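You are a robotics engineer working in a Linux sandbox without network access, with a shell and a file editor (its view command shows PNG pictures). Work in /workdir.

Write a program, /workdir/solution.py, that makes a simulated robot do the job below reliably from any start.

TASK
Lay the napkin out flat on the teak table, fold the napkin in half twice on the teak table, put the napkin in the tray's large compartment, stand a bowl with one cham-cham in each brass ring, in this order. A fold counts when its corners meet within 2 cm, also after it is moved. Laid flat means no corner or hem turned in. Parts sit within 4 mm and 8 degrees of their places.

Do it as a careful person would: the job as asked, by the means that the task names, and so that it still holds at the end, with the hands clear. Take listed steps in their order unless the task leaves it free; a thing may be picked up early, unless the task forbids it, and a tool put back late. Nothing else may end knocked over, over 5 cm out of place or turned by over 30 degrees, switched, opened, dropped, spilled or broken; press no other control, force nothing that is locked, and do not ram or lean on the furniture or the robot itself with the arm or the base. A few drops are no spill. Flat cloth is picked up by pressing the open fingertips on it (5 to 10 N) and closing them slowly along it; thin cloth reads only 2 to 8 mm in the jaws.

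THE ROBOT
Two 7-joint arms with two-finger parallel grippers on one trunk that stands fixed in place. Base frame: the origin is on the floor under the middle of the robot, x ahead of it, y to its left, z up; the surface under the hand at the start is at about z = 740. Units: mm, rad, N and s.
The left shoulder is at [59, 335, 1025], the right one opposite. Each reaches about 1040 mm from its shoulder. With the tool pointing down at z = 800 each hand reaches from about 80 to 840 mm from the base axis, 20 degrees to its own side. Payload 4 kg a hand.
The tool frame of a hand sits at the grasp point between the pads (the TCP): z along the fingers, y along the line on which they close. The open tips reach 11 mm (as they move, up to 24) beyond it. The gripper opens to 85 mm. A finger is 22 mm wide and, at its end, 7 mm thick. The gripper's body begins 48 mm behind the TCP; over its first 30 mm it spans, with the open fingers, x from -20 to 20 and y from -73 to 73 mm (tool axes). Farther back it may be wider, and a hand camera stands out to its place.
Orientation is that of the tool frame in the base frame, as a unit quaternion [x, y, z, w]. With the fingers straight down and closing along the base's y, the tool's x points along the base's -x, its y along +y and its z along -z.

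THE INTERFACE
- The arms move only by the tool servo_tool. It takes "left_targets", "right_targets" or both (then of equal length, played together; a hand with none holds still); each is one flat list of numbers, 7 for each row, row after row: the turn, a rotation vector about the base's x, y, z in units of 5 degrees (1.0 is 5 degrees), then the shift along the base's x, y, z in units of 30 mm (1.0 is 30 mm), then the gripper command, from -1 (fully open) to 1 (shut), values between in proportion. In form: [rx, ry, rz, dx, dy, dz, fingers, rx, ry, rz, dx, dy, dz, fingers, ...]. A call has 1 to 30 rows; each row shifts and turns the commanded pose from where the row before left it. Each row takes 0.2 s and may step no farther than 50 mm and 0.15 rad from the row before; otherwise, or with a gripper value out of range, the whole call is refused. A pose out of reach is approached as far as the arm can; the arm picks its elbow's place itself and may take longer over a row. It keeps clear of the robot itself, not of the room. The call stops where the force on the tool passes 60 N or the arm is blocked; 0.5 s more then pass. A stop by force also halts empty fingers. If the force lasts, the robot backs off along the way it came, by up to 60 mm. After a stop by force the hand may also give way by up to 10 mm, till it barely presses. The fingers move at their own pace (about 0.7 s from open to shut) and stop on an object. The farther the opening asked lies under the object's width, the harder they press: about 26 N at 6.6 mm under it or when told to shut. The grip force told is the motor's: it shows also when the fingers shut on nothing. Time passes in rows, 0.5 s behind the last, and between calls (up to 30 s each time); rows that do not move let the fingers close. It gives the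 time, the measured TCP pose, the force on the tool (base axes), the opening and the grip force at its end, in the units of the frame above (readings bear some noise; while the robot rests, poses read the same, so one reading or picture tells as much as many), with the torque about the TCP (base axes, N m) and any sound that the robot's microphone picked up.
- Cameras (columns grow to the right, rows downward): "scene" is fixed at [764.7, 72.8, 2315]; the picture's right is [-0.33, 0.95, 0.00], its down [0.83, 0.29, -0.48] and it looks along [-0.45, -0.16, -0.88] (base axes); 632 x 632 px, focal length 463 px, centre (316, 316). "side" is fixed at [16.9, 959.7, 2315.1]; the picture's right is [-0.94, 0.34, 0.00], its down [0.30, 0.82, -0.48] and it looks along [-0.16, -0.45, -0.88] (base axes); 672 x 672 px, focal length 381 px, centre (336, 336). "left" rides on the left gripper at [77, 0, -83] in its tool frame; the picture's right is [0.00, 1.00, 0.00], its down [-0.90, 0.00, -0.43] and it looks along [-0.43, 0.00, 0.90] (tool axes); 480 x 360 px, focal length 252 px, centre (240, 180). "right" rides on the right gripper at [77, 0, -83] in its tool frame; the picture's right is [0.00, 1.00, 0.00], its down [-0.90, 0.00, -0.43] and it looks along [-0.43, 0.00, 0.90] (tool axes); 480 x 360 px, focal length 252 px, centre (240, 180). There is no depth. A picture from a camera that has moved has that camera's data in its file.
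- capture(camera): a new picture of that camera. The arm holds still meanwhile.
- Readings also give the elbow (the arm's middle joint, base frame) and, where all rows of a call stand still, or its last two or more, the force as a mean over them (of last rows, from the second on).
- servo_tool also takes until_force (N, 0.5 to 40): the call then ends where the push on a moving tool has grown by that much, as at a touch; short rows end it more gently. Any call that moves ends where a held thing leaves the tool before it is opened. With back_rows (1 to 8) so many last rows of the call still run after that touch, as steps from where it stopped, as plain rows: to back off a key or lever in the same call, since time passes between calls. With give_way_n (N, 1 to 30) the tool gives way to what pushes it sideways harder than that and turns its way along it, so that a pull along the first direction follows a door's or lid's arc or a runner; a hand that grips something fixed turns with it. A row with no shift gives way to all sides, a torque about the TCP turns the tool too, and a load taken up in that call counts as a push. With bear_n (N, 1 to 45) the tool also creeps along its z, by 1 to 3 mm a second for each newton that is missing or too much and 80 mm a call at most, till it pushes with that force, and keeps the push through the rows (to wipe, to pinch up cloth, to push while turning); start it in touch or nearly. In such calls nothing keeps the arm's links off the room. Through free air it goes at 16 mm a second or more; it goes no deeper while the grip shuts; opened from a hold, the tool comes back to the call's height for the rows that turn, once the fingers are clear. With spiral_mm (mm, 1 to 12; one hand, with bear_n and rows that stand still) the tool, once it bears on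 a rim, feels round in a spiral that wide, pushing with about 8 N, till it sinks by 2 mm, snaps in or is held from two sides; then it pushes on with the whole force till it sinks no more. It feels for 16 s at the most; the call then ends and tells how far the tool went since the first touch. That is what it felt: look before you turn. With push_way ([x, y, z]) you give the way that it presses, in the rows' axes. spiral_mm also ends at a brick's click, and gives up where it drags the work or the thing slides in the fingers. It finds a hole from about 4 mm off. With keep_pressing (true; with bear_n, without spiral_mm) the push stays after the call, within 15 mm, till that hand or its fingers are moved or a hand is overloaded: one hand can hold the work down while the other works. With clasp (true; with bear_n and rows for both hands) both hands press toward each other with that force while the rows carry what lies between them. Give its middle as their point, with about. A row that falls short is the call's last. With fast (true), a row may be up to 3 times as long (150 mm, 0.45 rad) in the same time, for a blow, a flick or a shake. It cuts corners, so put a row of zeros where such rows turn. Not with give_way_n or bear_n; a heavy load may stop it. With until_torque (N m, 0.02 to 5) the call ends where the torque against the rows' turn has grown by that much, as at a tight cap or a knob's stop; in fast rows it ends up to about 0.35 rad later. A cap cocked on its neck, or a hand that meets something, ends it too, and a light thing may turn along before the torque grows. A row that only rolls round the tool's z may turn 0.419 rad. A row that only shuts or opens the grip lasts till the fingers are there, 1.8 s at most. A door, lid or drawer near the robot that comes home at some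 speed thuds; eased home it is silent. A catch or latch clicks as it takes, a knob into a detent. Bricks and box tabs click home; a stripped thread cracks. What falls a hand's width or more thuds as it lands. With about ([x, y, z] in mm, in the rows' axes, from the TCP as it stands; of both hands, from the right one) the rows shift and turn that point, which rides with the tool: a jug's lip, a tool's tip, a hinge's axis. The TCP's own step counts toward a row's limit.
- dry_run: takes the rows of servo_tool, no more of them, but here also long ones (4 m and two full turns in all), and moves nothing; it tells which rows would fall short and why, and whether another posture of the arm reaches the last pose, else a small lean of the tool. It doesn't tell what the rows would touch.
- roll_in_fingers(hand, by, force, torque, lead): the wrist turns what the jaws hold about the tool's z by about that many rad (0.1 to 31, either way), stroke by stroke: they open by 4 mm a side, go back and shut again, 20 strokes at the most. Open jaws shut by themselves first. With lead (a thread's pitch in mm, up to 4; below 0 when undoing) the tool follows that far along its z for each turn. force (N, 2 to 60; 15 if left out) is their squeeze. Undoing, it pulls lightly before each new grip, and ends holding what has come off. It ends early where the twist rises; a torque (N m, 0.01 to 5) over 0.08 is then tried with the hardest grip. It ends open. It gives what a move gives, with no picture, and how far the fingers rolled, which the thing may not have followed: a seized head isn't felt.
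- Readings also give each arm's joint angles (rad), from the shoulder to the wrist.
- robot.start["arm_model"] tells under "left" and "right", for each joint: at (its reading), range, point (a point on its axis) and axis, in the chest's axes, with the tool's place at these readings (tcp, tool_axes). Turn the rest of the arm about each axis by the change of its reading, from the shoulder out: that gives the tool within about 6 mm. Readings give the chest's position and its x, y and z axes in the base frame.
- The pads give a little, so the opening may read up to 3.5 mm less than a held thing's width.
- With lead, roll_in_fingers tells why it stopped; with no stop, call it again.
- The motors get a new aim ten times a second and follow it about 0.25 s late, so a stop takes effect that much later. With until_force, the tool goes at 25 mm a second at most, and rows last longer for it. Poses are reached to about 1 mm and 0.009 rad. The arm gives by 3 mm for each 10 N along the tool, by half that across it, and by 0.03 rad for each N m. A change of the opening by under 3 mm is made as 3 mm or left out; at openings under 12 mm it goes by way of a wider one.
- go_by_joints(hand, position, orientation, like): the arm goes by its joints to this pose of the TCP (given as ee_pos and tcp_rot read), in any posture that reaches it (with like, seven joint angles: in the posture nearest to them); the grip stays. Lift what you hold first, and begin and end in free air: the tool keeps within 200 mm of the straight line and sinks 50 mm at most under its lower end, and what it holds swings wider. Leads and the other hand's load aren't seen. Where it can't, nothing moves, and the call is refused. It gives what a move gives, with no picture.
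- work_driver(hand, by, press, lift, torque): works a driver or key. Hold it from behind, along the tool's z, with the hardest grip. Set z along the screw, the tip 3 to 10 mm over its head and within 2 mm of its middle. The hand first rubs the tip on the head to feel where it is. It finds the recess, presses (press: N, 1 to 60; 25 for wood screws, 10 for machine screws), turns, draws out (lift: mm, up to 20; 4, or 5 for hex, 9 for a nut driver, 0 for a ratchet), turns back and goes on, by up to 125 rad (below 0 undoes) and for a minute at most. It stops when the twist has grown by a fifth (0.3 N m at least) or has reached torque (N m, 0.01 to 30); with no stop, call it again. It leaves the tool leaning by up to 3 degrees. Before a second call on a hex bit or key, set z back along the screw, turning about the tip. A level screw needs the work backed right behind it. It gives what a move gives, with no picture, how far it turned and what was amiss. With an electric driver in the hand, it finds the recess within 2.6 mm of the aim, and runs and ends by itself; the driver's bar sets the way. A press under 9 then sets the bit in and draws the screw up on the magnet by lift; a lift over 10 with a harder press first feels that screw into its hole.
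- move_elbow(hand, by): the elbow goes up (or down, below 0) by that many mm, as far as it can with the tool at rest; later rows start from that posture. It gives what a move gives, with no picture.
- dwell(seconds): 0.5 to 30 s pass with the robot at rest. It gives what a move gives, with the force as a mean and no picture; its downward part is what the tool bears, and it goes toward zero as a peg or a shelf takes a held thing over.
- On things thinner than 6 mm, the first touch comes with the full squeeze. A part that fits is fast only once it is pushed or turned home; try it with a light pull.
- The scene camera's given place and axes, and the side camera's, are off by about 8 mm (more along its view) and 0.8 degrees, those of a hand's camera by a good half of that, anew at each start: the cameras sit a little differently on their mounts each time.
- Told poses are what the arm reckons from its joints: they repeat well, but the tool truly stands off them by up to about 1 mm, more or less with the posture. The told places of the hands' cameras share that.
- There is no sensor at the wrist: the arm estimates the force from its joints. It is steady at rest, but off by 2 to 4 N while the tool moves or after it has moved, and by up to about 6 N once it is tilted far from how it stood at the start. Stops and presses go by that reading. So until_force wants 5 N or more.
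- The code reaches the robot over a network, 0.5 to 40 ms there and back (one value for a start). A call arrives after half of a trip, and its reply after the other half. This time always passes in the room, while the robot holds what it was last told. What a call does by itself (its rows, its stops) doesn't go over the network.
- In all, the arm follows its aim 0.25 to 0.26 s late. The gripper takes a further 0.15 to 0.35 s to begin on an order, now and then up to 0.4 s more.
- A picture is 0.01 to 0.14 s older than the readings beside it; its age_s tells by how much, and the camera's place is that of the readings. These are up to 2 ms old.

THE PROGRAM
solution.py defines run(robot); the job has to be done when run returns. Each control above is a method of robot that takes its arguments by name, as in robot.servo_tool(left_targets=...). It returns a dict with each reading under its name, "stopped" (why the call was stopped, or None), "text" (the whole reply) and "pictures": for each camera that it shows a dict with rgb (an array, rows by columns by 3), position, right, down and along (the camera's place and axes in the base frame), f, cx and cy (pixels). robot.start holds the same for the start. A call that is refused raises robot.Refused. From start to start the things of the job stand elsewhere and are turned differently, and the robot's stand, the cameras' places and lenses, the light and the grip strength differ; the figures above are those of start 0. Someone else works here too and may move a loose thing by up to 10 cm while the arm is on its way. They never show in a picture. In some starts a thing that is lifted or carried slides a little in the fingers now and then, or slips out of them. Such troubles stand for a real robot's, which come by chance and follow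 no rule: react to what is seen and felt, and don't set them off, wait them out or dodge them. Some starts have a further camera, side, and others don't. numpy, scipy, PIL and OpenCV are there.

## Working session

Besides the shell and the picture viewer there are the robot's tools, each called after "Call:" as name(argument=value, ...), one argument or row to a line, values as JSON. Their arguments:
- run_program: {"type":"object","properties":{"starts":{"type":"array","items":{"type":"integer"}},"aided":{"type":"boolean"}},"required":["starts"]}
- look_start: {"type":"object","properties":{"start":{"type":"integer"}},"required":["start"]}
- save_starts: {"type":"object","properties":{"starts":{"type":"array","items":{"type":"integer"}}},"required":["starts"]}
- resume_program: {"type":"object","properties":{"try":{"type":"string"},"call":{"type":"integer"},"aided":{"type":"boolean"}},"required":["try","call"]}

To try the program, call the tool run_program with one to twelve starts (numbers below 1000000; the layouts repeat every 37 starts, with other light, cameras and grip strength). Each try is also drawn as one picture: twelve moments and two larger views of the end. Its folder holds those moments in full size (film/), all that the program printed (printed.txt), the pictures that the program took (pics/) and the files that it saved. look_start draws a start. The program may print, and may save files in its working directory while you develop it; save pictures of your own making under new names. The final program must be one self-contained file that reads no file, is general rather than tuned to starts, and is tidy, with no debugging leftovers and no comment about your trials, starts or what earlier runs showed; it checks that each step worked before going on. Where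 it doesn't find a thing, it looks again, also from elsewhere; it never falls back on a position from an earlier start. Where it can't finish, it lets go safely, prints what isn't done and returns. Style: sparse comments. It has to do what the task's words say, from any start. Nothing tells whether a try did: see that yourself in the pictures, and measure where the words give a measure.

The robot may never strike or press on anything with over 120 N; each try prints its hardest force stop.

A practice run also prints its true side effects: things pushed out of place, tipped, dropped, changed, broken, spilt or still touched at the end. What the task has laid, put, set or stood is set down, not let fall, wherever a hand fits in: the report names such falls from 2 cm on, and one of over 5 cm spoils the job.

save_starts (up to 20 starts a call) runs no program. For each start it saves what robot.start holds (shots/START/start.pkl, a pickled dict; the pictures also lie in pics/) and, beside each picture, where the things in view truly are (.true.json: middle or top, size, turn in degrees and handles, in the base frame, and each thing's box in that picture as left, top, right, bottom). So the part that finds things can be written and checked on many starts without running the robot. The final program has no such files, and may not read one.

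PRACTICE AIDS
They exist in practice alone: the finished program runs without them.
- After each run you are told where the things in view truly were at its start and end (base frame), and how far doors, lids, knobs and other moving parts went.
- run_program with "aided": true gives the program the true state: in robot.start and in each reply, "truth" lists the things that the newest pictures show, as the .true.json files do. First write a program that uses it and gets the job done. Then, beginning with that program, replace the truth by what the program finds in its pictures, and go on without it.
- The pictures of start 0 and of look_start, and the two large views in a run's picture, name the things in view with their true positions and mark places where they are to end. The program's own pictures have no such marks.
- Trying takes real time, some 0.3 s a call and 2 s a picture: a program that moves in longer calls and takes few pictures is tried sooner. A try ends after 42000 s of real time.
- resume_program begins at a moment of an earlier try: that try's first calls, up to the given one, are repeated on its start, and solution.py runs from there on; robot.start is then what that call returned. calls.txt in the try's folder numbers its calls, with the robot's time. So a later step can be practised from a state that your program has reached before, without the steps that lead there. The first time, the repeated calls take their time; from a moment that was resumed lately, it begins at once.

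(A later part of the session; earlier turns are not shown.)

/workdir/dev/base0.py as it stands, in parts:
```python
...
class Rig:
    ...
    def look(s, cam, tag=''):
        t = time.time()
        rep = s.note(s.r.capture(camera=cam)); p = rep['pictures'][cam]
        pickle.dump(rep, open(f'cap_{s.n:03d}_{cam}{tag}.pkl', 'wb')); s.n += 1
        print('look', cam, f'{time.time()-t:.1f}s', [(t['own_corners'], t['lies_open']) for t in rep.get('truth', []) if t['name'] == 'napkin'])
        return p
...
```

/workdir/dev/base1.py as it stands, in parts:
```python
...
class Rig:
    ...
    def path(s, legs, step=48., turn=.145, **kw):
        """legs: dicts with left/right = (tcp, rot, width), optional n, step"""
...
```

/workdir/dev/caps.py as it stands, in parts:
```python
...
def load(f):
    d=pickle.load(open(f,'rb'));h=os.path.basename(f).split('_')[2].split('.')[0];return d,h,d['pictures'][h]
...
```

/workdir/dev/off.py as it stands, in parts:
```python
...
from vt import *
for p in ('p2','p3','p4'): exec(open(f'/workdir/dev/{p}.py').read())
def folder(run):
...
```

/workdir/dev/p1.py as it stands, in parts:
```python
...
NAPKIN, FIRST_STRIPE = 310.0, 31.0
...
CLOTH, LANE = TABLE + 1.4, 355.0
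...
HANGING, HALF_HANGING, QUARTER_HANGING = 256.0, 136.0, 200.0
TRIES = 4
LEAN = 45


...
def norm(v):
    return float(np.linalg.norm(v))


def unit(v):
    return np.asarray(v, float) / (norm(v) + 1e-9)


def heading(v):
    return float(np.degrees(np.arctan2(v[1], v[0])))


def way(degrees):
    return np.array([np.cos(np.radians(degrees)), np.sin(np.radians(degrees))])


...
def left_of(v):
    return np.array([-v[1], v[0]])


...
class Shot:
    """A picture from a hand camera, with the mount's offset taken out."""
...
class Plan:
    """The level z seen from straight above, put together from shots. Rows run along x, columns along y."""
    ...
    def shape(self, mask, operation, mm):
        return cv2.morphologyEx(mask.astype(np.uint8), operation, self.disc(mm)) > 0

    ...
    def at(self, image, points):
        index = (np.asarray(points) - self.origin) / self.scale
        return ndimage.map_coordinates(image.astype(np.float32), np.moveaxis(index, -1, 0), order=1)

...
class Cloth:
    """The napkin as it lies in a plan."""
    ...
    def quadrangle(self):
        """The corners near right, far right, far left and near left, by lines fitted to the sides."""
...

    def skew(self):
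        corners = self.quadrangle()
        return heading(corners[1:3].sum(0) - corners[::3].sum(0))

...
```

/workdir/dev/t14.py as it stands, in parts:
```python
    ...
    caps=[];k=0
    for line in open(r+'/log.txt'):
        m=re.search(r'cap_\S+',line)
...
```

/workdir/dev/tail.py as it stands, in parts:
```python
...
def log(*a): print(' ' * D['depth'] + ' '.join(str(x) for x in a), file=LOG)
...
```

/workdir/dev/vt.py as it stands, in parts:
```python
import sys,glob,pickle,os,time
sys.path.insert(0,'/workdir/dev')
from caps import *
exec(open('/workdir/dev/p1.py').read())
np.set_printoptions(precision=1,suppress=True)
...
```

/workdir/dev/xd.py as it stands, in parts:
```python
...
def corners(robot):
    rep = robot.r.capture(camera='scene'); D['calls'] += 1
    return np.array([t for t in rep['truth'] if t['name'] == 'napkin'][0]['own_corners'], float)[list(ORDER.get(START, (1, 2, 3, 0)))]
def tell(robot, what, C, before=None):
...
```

```bash
cd /workdir/sim; cat e.py go.sh l.py; tail -5 jobs1; tail -5 out1; sed -n 1,30p w.py | cut -c1-260
```

```text
# e.py 'func(args)' ... : runs each in the toy (2 at a time); W= world args; draws V snapshots of each
exec(open('/workdir/sim/m.py').read());exec(open('/workdir/sim/w.py').read())
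import multiprocessing as mp
def job(e):
    global arms,f
    e,_,w=e.partition('|');k=eval(f'dict({w})');t=time.time();arms,f=world(**k);exec(e,globals());arms.wait(.2);arms.snap()
    print(e,w,'laid',getattr(arms,'laid',''),'->',max(arms.meet()),arms.meet(),'top',int(arms.v[...,2].max()),f'{time.time()-t:.0f}s',flush=True)
    return e+' '+w,arms.snaps
if __name__=='__main__':
    with mp.Pool(2,maxtasksperchild=1) as P: R=P.map(job,sys.argv[1:],1)
    pickle.dump(R,open('/workdir/sim/last%s.pkl'%os.environ.get('O',''),'wb'))
    arms,f=world();draw(arms,[(e[e.find('(')+1:][:34],)+s[-1][1:] for e,s in R],views=((180,90),),half=135,cols=min(8,len(R)))
#!/bin/bash
# go.sh n : runs sim/jobs$n
cd /workdir; mapfile -t J < sim/jobs$1; O=s$1 python3 sim/e.py "${J[@]}" > sim/out$1 2>&1; grep -v '^  ' sim/out$1 | sort
exec(open('/workdir/sim/m.py').read())
for patch in (16,):
  for ang in (170,175,178,180,182):
    arms,f=world(patch=patch);v=arms.v;v[...,2]=900
    m=(v[15,16]+v[16,15])/2;d=v[16,16]-m;v[16,16]=m+d*np.cos(np.radians(ang))-np.array([0,0,norm(d)*np.sin(np.radians(ang))]);arms.set(v);arms.m.opt.gravity[:]=0
    o=[]
    for k in range(5):
        arms.wait(.15);v=arms.v;m=(v[15,16]+v[16,15])/2;a,b=unit(v[16,16]-m),unit(m-v[15,15]);o.append(round(np.degrees(np.arccos(a@b))))
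    print(ang,o,arms.d.ncon)
w1(pitch1=62,roll=50)|flip=1
w1(pitch1=85,roll=0)|flip=0
w1(pitch1=85,roll=0)|flip=1
w1(pitch1=85,roll=50)|flip=0
w1(pitch1=85,roll=50)|flip=1
w1(pitch1=62,roll=50) flip=1 laid 11 -> 27 [22, 25, 3, 6, 4, 27] top 770 93s
w1(pitch1=85,roll=0) flip=0 laid 36 -> 60 [56, 42, 19, 5, 15, 60] top 764 92s
w1(pitch1=85,roll=0) flip=1 laid 18 -> 40 [32, 37, 4, 7, 5, 40] top 770 91s
w1(pitch1=85,roll=50) flip=0 laid 21 -> 51 [46, 39, 12, 4, 9, 51] top 765 92s
w1(pitch1=85,roll=50) flip=1 laid 7 -> 27 [21, 25, 3, 6, 5, 27] top 770 102s
def one(pitch=42,roll=0,turn=0,unpitch=0,inset=24,hanging=None,brush=80,shear=6,ahead=-90,stay=0,lean=22,low=13):
    strip(arms,f,shear=shear);nr,fr,fl,nl=Seen(arms).quadrangle();o=way(0);h='right';Y=150
    v=arms.v;v[...,1]+=Y;arms.set(v);spot=arms.v[8,8,:2]+inset*o
    g=pose(spot,CLOTH+4,-180,PINCH,lean*o);f.pinch({h:g});n=way(ahead)
    H=hanging or 150+40*min(1,pitch/35);a=way(ahead+turn)
    def at(xy,z,r=0,up=0,w=0): return {h:pose(xy,CLOTH+z+4,-180,w,(lean-pitch+up*unpitch)*o-r*roll*n)}
    xy=spot+60*o;arms.move(dict(at(xy,H+28),step=20),{'rows':4});end=xy+(.85*H+15+brush)*a
    curve=((0.85,H-20,0),(0.62,.72*H,.3),(0.42,.54*H,.55),(0.26,.33*H,.8),(0.15,.15*H,1))
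    arms.move(at(xy,H+14),*(dict(at(end-(l*H+15)*a,z,r,r),step=22) for l,z,r in curve),dict(at(end-15*a,low,1,1),step=14),dict(at(end,low,1,1),step=9));arms.snap('laid')
    arms.move(dict(at(end+12*a,low,1,1,24),rows=2),{},dict(at(end+43*a,low+1,1,1,24),step=12),at(end+43*a,60,1,1,24))
def hang(pitch=42,inset=24,shear=6,lean=22,H=215):
    strip(arms,f,shear=shear);o=way(0);h='right'
    v=arms.v;v[...,1]+=150;arms.set(v);spot=arms.v[8,8,:2]+inset*o
    f.pinch({h:pose(spot,CLOTH+4,-180,PINCH,lean*o)})
    top=pose(spot+60*o,CLOTH+H,-180,0,(lean-pitch)*o);arms.move({h:top,'step':20},{'rows':6});arms.snap('hang')
    return top
def rep(top):
    v=arms.v-top[:3];print('  ridge top',v[16,8],v[14,8],'bot',v[0,8],v[2,8],'M',v[8,0],v[8,16],'K',*[v[c] for c in CORN],flush=True)
def frame(p): return p[:3],tool_frame(p)[1]
def two(pitch=30,inset=24,shear=6,lean=22,H=205,along=108,deep=26,flean=-10,droop=0,brush=90,hanging=140,low=13,side=0,roll=0,tip=30,pull=0,adv=12):
    top=hang(pitch,inset,shear,lean,H);o=way(0);c,s=np.cos(np.radians(pitch+droop)),np.sin(np.radians(pitch+droop))
    r,u=np.array([c,0,-s]),np.array([s,0,c])
    tip0=top[:3]+along*r+(19-deep)*u+(0,side,0);far=pose(tip0,tip0[2],180,OPEN,(flean-pitch-droop)*o);fz=tool_frame(far)[1].apply([0,0,1])
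    up=far.copy();up[:3]-=70*fz;arms.put({'left':up});arms.feel('left',1)
    pre=far.copy();pre[:3]-=adv*fz;arms.move({'left':pre,'step':25});arms.move({'left':changed(pre,width=45),'rows':2});arms.snap('open');arms.move({'left':changed(far,width=6.5),'rows':6},{});arms.snap('grip')
    v=arms.v.reshape(-1,3);loc=tool_frame(far)[1].inv().apply(v-far[:3]);ids=np.flatnonzero((abs(loc[:,0])<17)&(abs(loc[:,1])<8)&(loc[:,2]<8)&(loc[:,2]>-44))[:24]
    print('  tips',loc[1*N+8],loc[15*N+8])
    arms.pin('left',ids,v[ids]);arms.feel('left',0);arms.pose['left']=changed(far,width=0)
    n=way(-90)
    def at(xy,z,a=0,w=0,rr=0):
```

```bash
cd /workdir; cat dev/caps.py | head -40; ls runs/065_start622 | head -60; ls runs/058_start562 | grep -c cap_
```

```text
import sys,pickle,glob,os,cv2,numpy as np
def load(f):
    d=pickle.load(open(f,'rb'));h=os.path.basename(f).split('_')[2].split('.')[0];return d,h,d['pictures'][h]
def sheet(ims,cols,out='dev/t.png'):
    H=max(i.shape[0] for i in ims);W=max(i.shape[1] for i in ims);o=[]
    for i in ims:
        if i.ndim==2:i=np.dstack([i]*3)
        c=np.zeros((H,W,3),np.uint8);c[:i.shape[0],:i.shape[1]]=i;o.append(c)
    while len(o)%cols:o.append(np.zeros_like(o[0]))
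    cv2.imwrite(out,np.vstack([np.hstack(o[i:i+cols]) for i in range(0,len(o),cols)])[...,::-1])
def label(im,t):
    im=np.ascontiguousarray(im).copy();cv2.putText(im,t,(3,14),0,.5,(255,255,0),1);return im
if __name__=='__main__':
    cols,sc=int(sys.argv[1]),float(sys.argv[2]);ims=[]
    for f in sys.argv[3:]:
        d,h,p=load(f);im=cv2.resize(p['rgb'],None,fx=sc,fy=sc,interpolation=cv2.INTER_AREA if sc<1 else cv2.INTER_CUBIC)
        ims.append(label(im,f.split('start')[1].split('/')[0]+' '+os.path.basename(f)[4:-4]))
    sheet(ims,cols)
calls.txt
cap_000_left_survey.pkl
cap_001_right_survey.pkl
cap_002_left_survey.pkl
cap_003_right_survey.pkl
cap_004_left_push_plate.pkl
cap_005_left_look_at_napkin.pkl
cap_006_right_look_at_napkin.pkl
cap_007_left_look_at_napkin.pkl
cap_008_right_look_at_napkin.pkl
cap_009_left_look_at_napkin.pkl
cap_010_right_look_at_napkin.pkl
cap_011_left_centred.pkl
cap_012_right_centred.pkl
cap_013_left_look_at_napkin.pkl
cap_014_right_look_at_napkin.pkl
cap_015_left_centred.pkl
cap_016_left_fold_second.pkl
cap_017_left_look_at_napkin.pkl
cap_018_right_look_at_napkin.pkl
cap_019_left_look_at_napkin.pkl
cap_020_right_look_at_napkin.pkl
cap_021_left_survey.pkl
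cap_022_right_survey.pkl
cap_023_left_survey.pkl
cap_024_right_survey.pkl
cap_025_left_find_bowl.pkl
cap_026_left_find_loose_sweet.pkl
cap_027_left_find_loose_sweet.pkl
cap_028_left_fill.pkl
cap_029_left_find_bowl.pkl
cap_030_left_find_bowl.pkl
cap_031_left_find_loose_sweet.pkl
cap_032_left_find_loose_sweet.pkl
cap_033_left_fill.pkl
cap_034_left_find_bowl.pkl
cap_035_right_find_places.pkl
cap_036_left_find_bowl.pkl
cap_037_left_move_bowl.pkl
cap_038_left_move_bowl.pkl
cap_039_left_find_bowl.pkl
cap_040_right_find_bowl.pkl
cap_041_right_move_bowl.pkl
cap_042_right_move_bowl.pkl
cap_043_right_move_bowl.pkl
cap_044_right_find_bowl.pkl
cap_045_right_find_bowl.pkl
cap_046_right_move_bowl.pkl
cap_047_right_move_bowl.pkl
cap_048_right_move_bowl.pkl
cap_049_right_find_bowl.pkl
cap_050_right_find_bowl.pkl
cap_051_right_find_bowl.pkl
cloth_01.pkl
cloth_02.pkl
cloth_03.pkl
cloth_04.pkl
cloth_05.pkl
cloth_06.pkl
film.png
45
```

```bash
cd /workdir; cp dev/p4.py dev/p4_065.py; cp dev/p1.py dev/p1_065.py; python3 - <<'E'
import re
s=open('/workdir/dev/p1.py').read()
s=s.replace("TRIES = 4\nLEAN = 45\n","TRIES = 4\n")
s=s.replace('''    def skew(self):''','''    def square(self):
        """For the twice folded napkin: its corners from its old centre along the second crease and on, and the way of that crease."""
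        corners = self.quadrangle()
        corners = np.roll(corners, -np.argmax([unit(corners[k - 3] - corners[k])[0] for k in range(4)]), 0)
        return corners, unit(corners[1:3].sum(0) - corners[::3].sum(0))

    def shortfall(self):
        """How far the layers below stand out beyond the top layer's free corner, which its crossing stripes give away."""
        corners, crease = self.square()
        sides = np.array([crease, left_of(crease)])
        crossings = corners[2] + np.moveaxis(np.mgrid[-66:-12, -72:-12], 0, -1).reshape(-1, 2) @ sides
        guesses = []
        for turn in range(-15, 10, 3):
            ways = way(heading(crease) + turn + np.array([0, 90])).T
            arms = [self.plan.at(self.pink, crossings[:, None] + np.outer(np.arange(-50, 24, 2), w)).mean(1) for w in ways]
            score = arms[0] * arms[1]
            guesses.append((score.max(), *(crossings[np.argmax(score)] + FIRST_STRIPE * ways.sum(0))))
        beyond = (self.outline - max(guesses)[1:]) @ sides.T
        return norm([np.max(beyond[abs(beyond[:, 1 - k]) < 28, k], initial=0) for k in (0, 1)])

    def skew(self):''')
open('/workdir/dev/p1.py','w').write(s)
E
cat > dev/t22.py <<'E'
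import sys,glob,pickle,os
for p in ('p1','p2','p3','p4'): exec(open(f'/workdir/dev/{p}.py').read())
sys.path.insert(0,'/workdir/dev');from caps import sheet,label
np.set_printoptions(precision=0,suppress=True,linewidth=220)
def clouds(globs,keep=lambda d:True):
    for r in sorted(sum([glob.glob(a) for a in globs],[])):
        L=open(r+'/log.txt').read().split('\n');caps=[];n=0
        for l in L:
            if 'cap_' in l and ('look_at_napkin' in l or 'survey' in l): caps.append(l.split()[-1])
            if '= cloth' in l:
                n+=1
                try: d=pickle.load(open(f'{r}/cloth_{n:02d}.pkl','rb'))
                except Exception: continue
                if not d['truth'] or not keep(d): continue
                shots=[]
                for c in caps[-2:]:
                    x=pickle.load(open(r+'/'+c,'rb'));h=c.split('_')[2];shots.append(Shot(x['pictures'][h],x['offsets'][h]))
                plan=Plan(shots,CLOTH,d['origin']+260,260,1.0);m=np.zeros(plan.seen.shape,'u1');cv2.fillPoly(m,[(d['outline']-d['origin'])[:,::-1].astype('i').copy()],1)
                try: yield r[5:].replace('_start','/')+f' {n}',Cloth(plan,plan.shape(m,cv2.MORPH_DILATE,14)),d
                except Trouble: pass
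if __name__=='__main__':
  ims=[]
  for name,c,d in clouds(sys.argv[1:],lambda d:0.2<d['truth'][0]['lies_open']<0.3 and d['after'][:4] in('fold','stow','wipe','dres','smoo')):
    q=np.array(d['truth'][0]['own_corners'],float);mx=max(norm(a-b) for a in q for b in q);k,u=c.square();A=q[np.argmax(q[:,2]+0.01*q[:,:2]@(u-left_of(u)))]
    r=(q[:,:2]-k[2])@np.array([u,left_of(u)]).T;sides=[norm(k[i]-k[i-1]) for i in range(4)]
    print(name,d['after'][-6:],'true %.0f est %.0f'%(mx,c.shortfall()),'u',r[:,0],'v',r[:,1],'z',q[:,2]-740,'head %.0f area %.3f'%(heading(u),c.area/NAPKIN**2),np.array(sides),np.sort(cv2.minAreaRect(c.outline.astype('f'))[1]))
E
python3 dev/t22.py 'runs/058*' 'runs/06[5-8]*' 2>&1 | sed 's/\. / /g;s/\.\]/]/g'
```

```text
058/557 9 second true 44 est 9 u [-34 -34 -27  -2] v [  0  -2 -39 -30] z [1 1 1 1] head 45 area 0.252 [157 161 158 159] [165 170]
058/557 10 stow true 50 est 0 u [-34 -34 -37   1] v [  0   0  -2 -34] z [8 7 6 5] head 8 area 0.275 [149 170 159 182] [159 187]
058/558 5 second true 39 est 23 u [  4 -16 -12 -12] v [-39 -21  -3 -13] z [1 3 1 1] head 47 area 0.271 [161 157 179 153] [162 177]
058/562 5 second true 41 est 30 u [-11  -3 -18 -30] v [-32 -38  -3  -7] z [1 3 1 1] head 42 area 0.294 [159 159 190 170] [168 187]
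058/564 6 second true 24 est 6 u [-14 -21  -1 -20] v [ -5 -20  -8  -3] z [1 1 5 3] head 33 area 0.275 [153 162 164 171] [164 172]
058/564 7 stow true 39 est 6 u [-29 -34  -5 -33] v [ -6 -18 -32  -5] z [ 5  5 10  6] head -5 area 0.286 [151 155 176 189] [172 185]
058/566 5 second true 29 est 8 u [ -5  -5  -3 -19] v [-29 -12  -0 -12] z [1 5 1 1] head 42 area 0.280 [156 162 171 165] [166 170]
058/566 6 stow true 32 est 24 u [-12  -7 -14 -27] v [-24 -27   2  -8] z [ 5 10 22  6] head 7 area 0.290 [157 163 181 169] [176 180]
058/567 7 second true 24 est 9 u [-16 -19  -3 -25] v [ -4 -20  -9  -1] z [1 1 1 1] head 31 area 0.269 [145 162 166 173] [162 171]
058/567 8 stow true 23 est 6 u [-17 -24  -6 -29] v [3 2 2 3] z [ 9  7  6 10] head -3 area 0.262 [140 163 156 174] [155 174]
058/580 8 second true 31 est 19 u [ -3 -11 -14 -10] v [-15  -3  -6 -34] z [2 2 1 1] head 43 area 0.275 [165 159 168 162] [164 170]
058/580 9 stow true 42 est 39 u [ -4 -26 -29 -28] v [-40  -5  -6 -11] z [5 6 5 5] head -1 area 0.297 [158 162 174 187] [176 182]
058/582 5 second true 66 est 14 u [-27  -2  -3 -59] v [-16 -16  -0 -35] z [1 3 1 2] head 42 area 0.251 [159 156 152 156] [159 172]
058/582 6 stow true 64 est 34 u [-27  -2  -9 -63] v [-17 -35   1 -33] z [5 6 5 6] head 5 area 0.279 [148 146 175 190] [173 185]
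058/584 5 second true 16 est 5 u [-2  1 -1 -8] v [-17 -12  -2 -11] z [1 5 1 1] head 41 area 0.260 [151 162 166 151] [162 165]
058/584 6 stow true 9 est 3 u [-2 -1 -1 -8] v [-7 -5  2 -4] z [5 9 6 5] head 1 area 0.268 [157 161 155 165] [159 168]
058/585 5 second true 22 est 7 u [ -6  -1  -4 -20] v [-15 -13  -3  -2] z [1 4 1 1] head 37 area 0.273 [156 161 168 162] [164 169]
058/585 6 stow true 19 est 5 u [ -5  -4  -3 -19] v [-10 -10  -2  -0] z [ 5 10  5  5] head 0 area 0.274 [156 163 161 167] [164 169]
065/593 9 second true 35 est 18 u [ -9 -13 -12  -4] v [ -1 -13 -36 -20] z [ 1  1  1 10] head 36 area 0.251 [165 153 146 166] [162 165]
065/593 10 stow true 31 est 34 u [-5 -6 -4 -9] v [ -2  -9 -25 -31] z [ 5  5  5 17] head 10 area 0.250 [161 153 150 161] [161 163]
065/596 5 second true 20 est 4 u [ -1  -4 -13  -8] v [-20 -11  -3 -12] z [1 5 1 1] head 44 area 0.265 [157 157 166 157] [159 166]
065/596 6 stow true 16 est 5 u [ 3 -3 -8 -2] v [-15  -7  -2  -9] z [5 9 5 5] head 3 area 0.270 [158 162 159 162] [162 167]
065/598 6 second true 26 est 13 u [-18  -5 -13 -23] v [-18 -26  -5  -7] z [1 1 1 1] head 43 area 0.281 [154 164 178 162] [168 174]
065/598 7 stow true 17 est 8 u [-11  -5  -7 -16] v [-10 -15  -1  -2] z [5 6 5 5] head 1 area 0.281 [156 161 168 171] [170 170]
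065/601 7 second true 89 est 0 u [-151  -89  -71 -117] v [-31 -51   8 -16] z [1 1 5 1] head -45 area 0.277 [148 174 199 152] [169 200]
065/605 5 second true 19 est 9 u [-15  -3  -8 -17] v [-11 -14  -1  -2] z [1 5 1 1] head 40 area 0.266 [154 162 167 156] [161 166]
065/605 6 stow true 15 est 6 u [-13  -5  -5 -15] v [-7 -9 -1  0] z [ 5 10  5  5] head -0 area 0.276 [157 161 162 169] [163 169]
065/609 7 second true 58 est 9 u [ -5  -2 -21  -2] v [  1 -16 -56  -7] z [1 1 1 1] head 37 area 0.263 [157 158 162 156] [161 169]
065/609 8 stow true 16 est 8 u [-3 -0 -6 -4] v [ -1  -8 -17  -7] z [6 6 5 7] head 3 area 0.270 [155 162 161 161] [162 165]
065/612 9 second true 27 est 7 u [-13 -13 -15  -4] v [ -3 -30 -21  -8] z [ 1  1 15  1] head 40 area 0.278 [158 161 168 167] [167 168]
065/612 10 stow true 27 est 16 u [-13 -16  -4  -4] v [ -2 -18 -26  -6] z [ 5  5 12  7] head -7 area 0.278 [150 159 171 173] [172 174]
065/614 6 second true 22 est 7 u [-11 -15  -1  -8] v [ -1 -21  -6   0] z [1 1 1 1] head 42 area 0.268 [157 155 161 166] [163 165]
065/614 7 stow true 17 est 9 u [-13 -20  -3  -9] v [ 3 -2 -3  3] z [5 5 6 6] head 0 area 0.265 [149 160 154 173] [156 173]
065/615 5 second true 15 est 13 u [-10  -2  -3  -9] v [-14 -17  -2  -7] z [1 7 3 2] head 42 area 0.257 [160 159 146 168] [159 167]
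065/615 6 stow true 39 est 36 u [-15  -4 -11 -15] v [-19 -40  -2  -6] z [ 5 10 10  7] head 12 area 0.279 [158 162 163 176] [165 175]
065/615 7 stow! true 39 est 35 u [-14  -2  -9 -13] v [-19 -40  -2  -6] z [ 5 10 10  7] head 12 area 0.278 [159 164 161 173] [165 175]
065/615 8 stow! true 39 est 35 u [-12  -0  -7 -11] v [-19 -40  -2  -6] z [ 5 10 10  7] head 13 area 0.278 [159 164 160 172] [163 177]
065/618 7 second true 39 est 21 u [ -8  -5 -12  -3] v [ -2 -14 -41 -18] z [1 2 1 4] head 44 area 0.267 [163 155 166 158] [160 172]
065/618 8 stow true 24 est 26 u [ -9  -7 -10  -3] v [  0  -2  -8 -23] z [ 7  6  5 11] head -3 area 0.272 [158 159 166 162] [164 167]
065/622 5 second true 32 est 14 u [-14  -1  -6 -27] v [-10 -20  -1  -1] z [1 2 1 1] head 46 area 0.249 [153 155 161 151] [155 167]
065/622 6 stow true 33 est 20 u [-13  -2  -4 -21] v [-10 -28  -4  -1] z [5 7 5 5] head -3 area 0.270 [146 161 163 173] [162 172]
066/622 6 second true 24 est 12 u [-10  -2 -13 -22] v [-20 -19  -2  -5] z [1 3 1 1] head 45 area 0.262 [151 158 171 156] [160 170]
066/622 7 stow true 15 est 7 u [ -6  -3  -7 -14] v [-11 -11  -0  -1] z [5 9 6 5] head 1 area 0.266 [150 162 159 166] [163 166]
067/622 2 wiped true 18 est 35 u [-148 -155 -165 -161] v [ -5  -4  -7 -16] z [1 4 1 1] head -34 area 0.257 [151 153 156 166] [156 167]
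068/622 2 wiped true 18 est 36 u [-147 -155 -164 -162] v [ -4  -5  -6 -15] z [1 5 1 1] head -32 area 0.256 [149 154 157 165] [156 167]
068/622 3 stow true 11 est 3 u [ -3  -3  -3 -10] v [-11  -7  -1  -1] z [5 9 5 5] head 1 area 0.262 [153 161 156 162] [159 163]
068/622 4 wiped true 12 est 5 u [-2 -3 -1 -9] v [-10  -4  -3  -2] z [ 5 15  5  5] head 6 area 0.261 [155 161 153 161] [158 165]
```

```bash
cd /workdir; for r in runs/065*; do echo $r $(awk '/> fold_second/{f=1} f&&/> pinch/{g=1} g&&/servo/{print $(NF)} /chang/{exit}' $r/log.txt | tr '\n' ' '); grep GRIP $r/log.txt; done; awk '/> fold_second/{f=1} f{print} /> serve/{exit}' runs/065_start622/log.txt | cut -c1-170
```

```text
runs/065_start593 w45.1/0.0 w45.5/0.8 w2.1/31.6 w2.1/32.0 w2.1/31.3 w2.1/31.2
 GRIP left [466.6  -8.3 750.4 179.1  55.   -0.9  46. ]
runs/065_start596 w45.1/0.0 w45.1/0.2 w2.4/31.1 w2.0/31.7 w2.0/31.5 w2.0/30.9
 GRIP left [372.8 -65.5 749.2 182.4  45.    1.9  46. ]
runs/065_start598 w47.1/0.2 w45.6/0.1 w4.3/3.2 w4.3/2.8 w4.3/2.9 w4.3/2.6 w1.9/26.8 w1.9/27.0 w1.9/26.4
 GRIP left [ 419.9 -155.8  749.2  181.5   45.     1.2   46. ]
runs/065_start601 w47.1/0.0 w46.5/1.1 w1.2/36.7 w1.2/36.6 w1.2/36.4 w1.2/36.9
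 GRIP right [ 345.3   46.9  750.4 -183.6   54.9   -3.4   46. ]
runs/065_start605 w46.1/0.1 w46.1/0.2 w2.2/29.4 w2.2/29.2 w2.2/28.6 w2.2/28.8
 GRIP right [ 458.5  288.1  750.4 -178.6   55.     1.4   46. ]
runs/065_start609 w45.3/0.1 w45.3/0.6 w2.1/38.0 w2.1/37.6 w2.1/37.4 w2.1/37.2
 GRIP left [458.2 -25.7 750.4 181.3  55.    1.2  46. ]
runs/065_start612 w45.4/0.1 w46.1/0.2 w2.9/9.1 w2.9/9.6 w2.9/8.4 w2.9/8.5
 GRIP left [ 355.3 -118.3  749.2  178.6   45.    -1.1   46. ]
runs/065_start614 w45.1/0.0 w45.6/0.3 w6.7/2.4 w6.7/2.3 w6.7/3.1 w6.7/2.7 w2.5/19.0 w2.5/18.8 w2.5/18.7
 GRIP right [ 510.9 -148.9  749.2 -180.8   45.    -0.6   46. ]
runs/065_start615 w46.4/0.0 w46.7/0.9 w2.1/22.7 w2.1/22.9 w2.1/22.5 w2.1/23.5
 GRIP right [ 462.7  198.5  750.4 -178.7   55.     1.2   46. ]
runs/065_start618 w46.4/0.1 w46.4/0.6 w1.9/36.1 w1.9/35.6 w1.9/35.6 w1.9/36.0
 GRIP left [343.9 -16.2 749.2 182.6  45.    2.   46. ]
runs/065_start622 w45.1/0.1 w45.1/0.2 w5.9/6.1 w5.9/6.3 w5.9/6.2 w5.9/5.5 w1.7/44.1 w1.7/44.0 w1.7/43.8
 GRIP left [ 465.3 -110.7  749.2  181.6   45.     1.3   46. ]
runs/065_start626
> fold_second
 #59 servo 117.7 l [ 449.9 -114.7  855.8] F[ 0.4 -1.   0.3] w45.1/0.1 r [ 299.5 -621.  1040.4] F[-1.1 -0.9 -0.4] w85.1/0.1  
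 > centred left [ 465.4 -113.2  749.2  181.6   45.     1.3   46. ]
  #60 cap_015_left_centred.pkl
 = [ 465.3 -110.7  749.2  181.6   45.     1.3   46. ]
 > pinch {'left': array([ 465.3, -110.7,  749.2,  181.6,   45. ,    1.3,   46. ])}
  #61 servo 119.0 l [ 449.6 -110.3  789.6] F[-0.9 -1.   0.8] w45.1/0.1  
  #62 servo 120.5 l [ 450.4 -111.6  764.2] F[-0.1  0.1  3.9] w45.1/0.2  
  #63 servo 128.5 l [ 449.1 -112.1  765.8] F[0.8 1.  7.6] w5.9/6.1  
  #64 servo 129.6 l [ 449.1 -112.   765.8] F[0.9 0.9 7.5] w5.9/6.3  
  #65 servo 130.7 l [ 449.1 -112.   765.8] F[0.8 0.9 7.5] w5.9/6.2  
  #66 servo 131.8 l [ 449.1 -112.   765.8] F[0.9 0.9 7.6] w5.9/5.5  
  #67 servo 133.2 l [ 448.8 -111.7  770.3] F[ 0.6 -0.7 -1.6] w1.7/44.1  
  #68 servo 134.1 l [ 448.5 -111.3  787.3] F[ 0.4 -0.1 -0.4] w1.7/44.0  
 GRIP left [ 465.3 -110.7  749.2  181.6   45.     1.3   46. ]
 #69 cap_016_left_fold_second.pkl
 #70 servo 139.5 l [520.   44.9 993.2] F[ 0.7 -0.5 -0.1] w1.7/43.8  
 RESULT chang [[6, 18, -210], [2, 57, -196], [-2, 38, -210], [-5, 21, -207]] [1.7, 85.1]
 #72 servo 144.3 l [ 520.4 -219.6  779. ] F[ 1.2 -0.4  1.6] w1.7/44.0  
 #73 servo 146.7 l [ 518.5 -260.1  826.9] F[-0.3 -0.7  0.3] w23.5/0.0  
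> look_at_napkin
 #74 servo 147.4 l [ 518.2 -259.5  862.7] F[ 0.4 -0.3 -0.7] w23.5/0.1 r [ 300.8 -620.  1041.5] F[-1.9 -0.1 -0.4] w85.1/0.0  
 #75 servo 150.6 l [521.7  16.8 984.5] F[ 0.1 -0.6  1.3] w85.1/0.1 r [ 520.9 -295.3  984.8] F[-1.2 -0.7  0.6] w85.1/0.1  
 #76 cap_017_left_look_at_napkin.pkl
 #77 cap_018_right_look_at_napkin.pkl
= cloth [ 523.7 -136. ] area 0.249 True flat False rect [155.  167.3] quad [[520, -250], [630, -141], [522, -21], [421, -133]] [([418, -133], 0.98, 0.49), ([516, -244], 0
= TRUE [[520, -38, 741], [536, -36, 742], [519, -26, 741], [504, -41, 741]] 0.25 762.0 meet [16, 20, 21, 16, 12, 32]
> stow
 #78 servo 155.0 l [ 300.3  619.8 1041.4] F[ 0.9 -0.9  1.1] w85.1/0.1 r [ 562.5 -195.4  862.5] F[-1.6 -0.7  2. ] w39.5/0.0  
 > pinch {'right': array([ 561.1, -192.8,  741.9, -135.1,   -4.9,    5. ,   40. ])} {'right': array([-0.7,  0.7])}
  #79 servo 156.3 r [ 562.7 -194.4  790.4] F[-0.9 -0.7  0.7] w39.5/0.0  
  #80 servo 157.8 r [ 564.  -195.9  764.9] F[-1.8 -2.2  5.6] w40.0/0.7  
  #81 servo 160.1 r [ 551.2 -181.6  765.8] F[ 0.2 -1.8  6.3] w2.8/43.6  
  #82 servo 161.1 r [ 549.8 -181.1  769.8] F[-1.2  0.2  0.3] w2.8/43.2  
  #83 servo 162.0 r [ 549.3 -181.1  787.6] F[-1.3  0.6  1.1] w2.8/43.0  
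 #84 servo 167.5 r [ 629.4 -450.5  779.1] F[-0.6 -0.3  0.7] w2.8/43.0  
 #85 servo 170.2 r [ 629.9 -490.6  835.3] F[-0.6 -0.8 -0.6] w23.5/0.0  
> look_at_napkin
 #86 servo 170.9 l [ 300.6  619.4 1041.4] F[ 0.1 -0.7  0.7] w85.1/0.1 r [ 629.6 -491.   863.5] F[-0.5  0.4 -0.7] w23.5/0.1  
 #87 servo 176.0 l [ 603.2 -201.2  969.3] F[-0.8 -0.1  1.1] w85.1/0.0 r [ 638.4 -550.7  984.5] F[-0.6 -0.7  1.9] w84.8/0.1  
 #88 cap_019_left_look_at_napkin.pkl
 #89 cap_020_right_look_at_napkin.pkl
= cloth [ 642.4 -390.8] area 0.270 True flat False rect [162.  172.2] quad [[557, -461], [718, -477], [731, -315], [558, -314]] [([557, -460], 0.88, -0.17), ([705, -477],
= TRUE [[718, -324, 745], [728, -342, 747], [727, -318, 745], [710, -315, 745]] 0.26 767.0 meet [21, 24, 17, 12, 11, 33]
> serve
```

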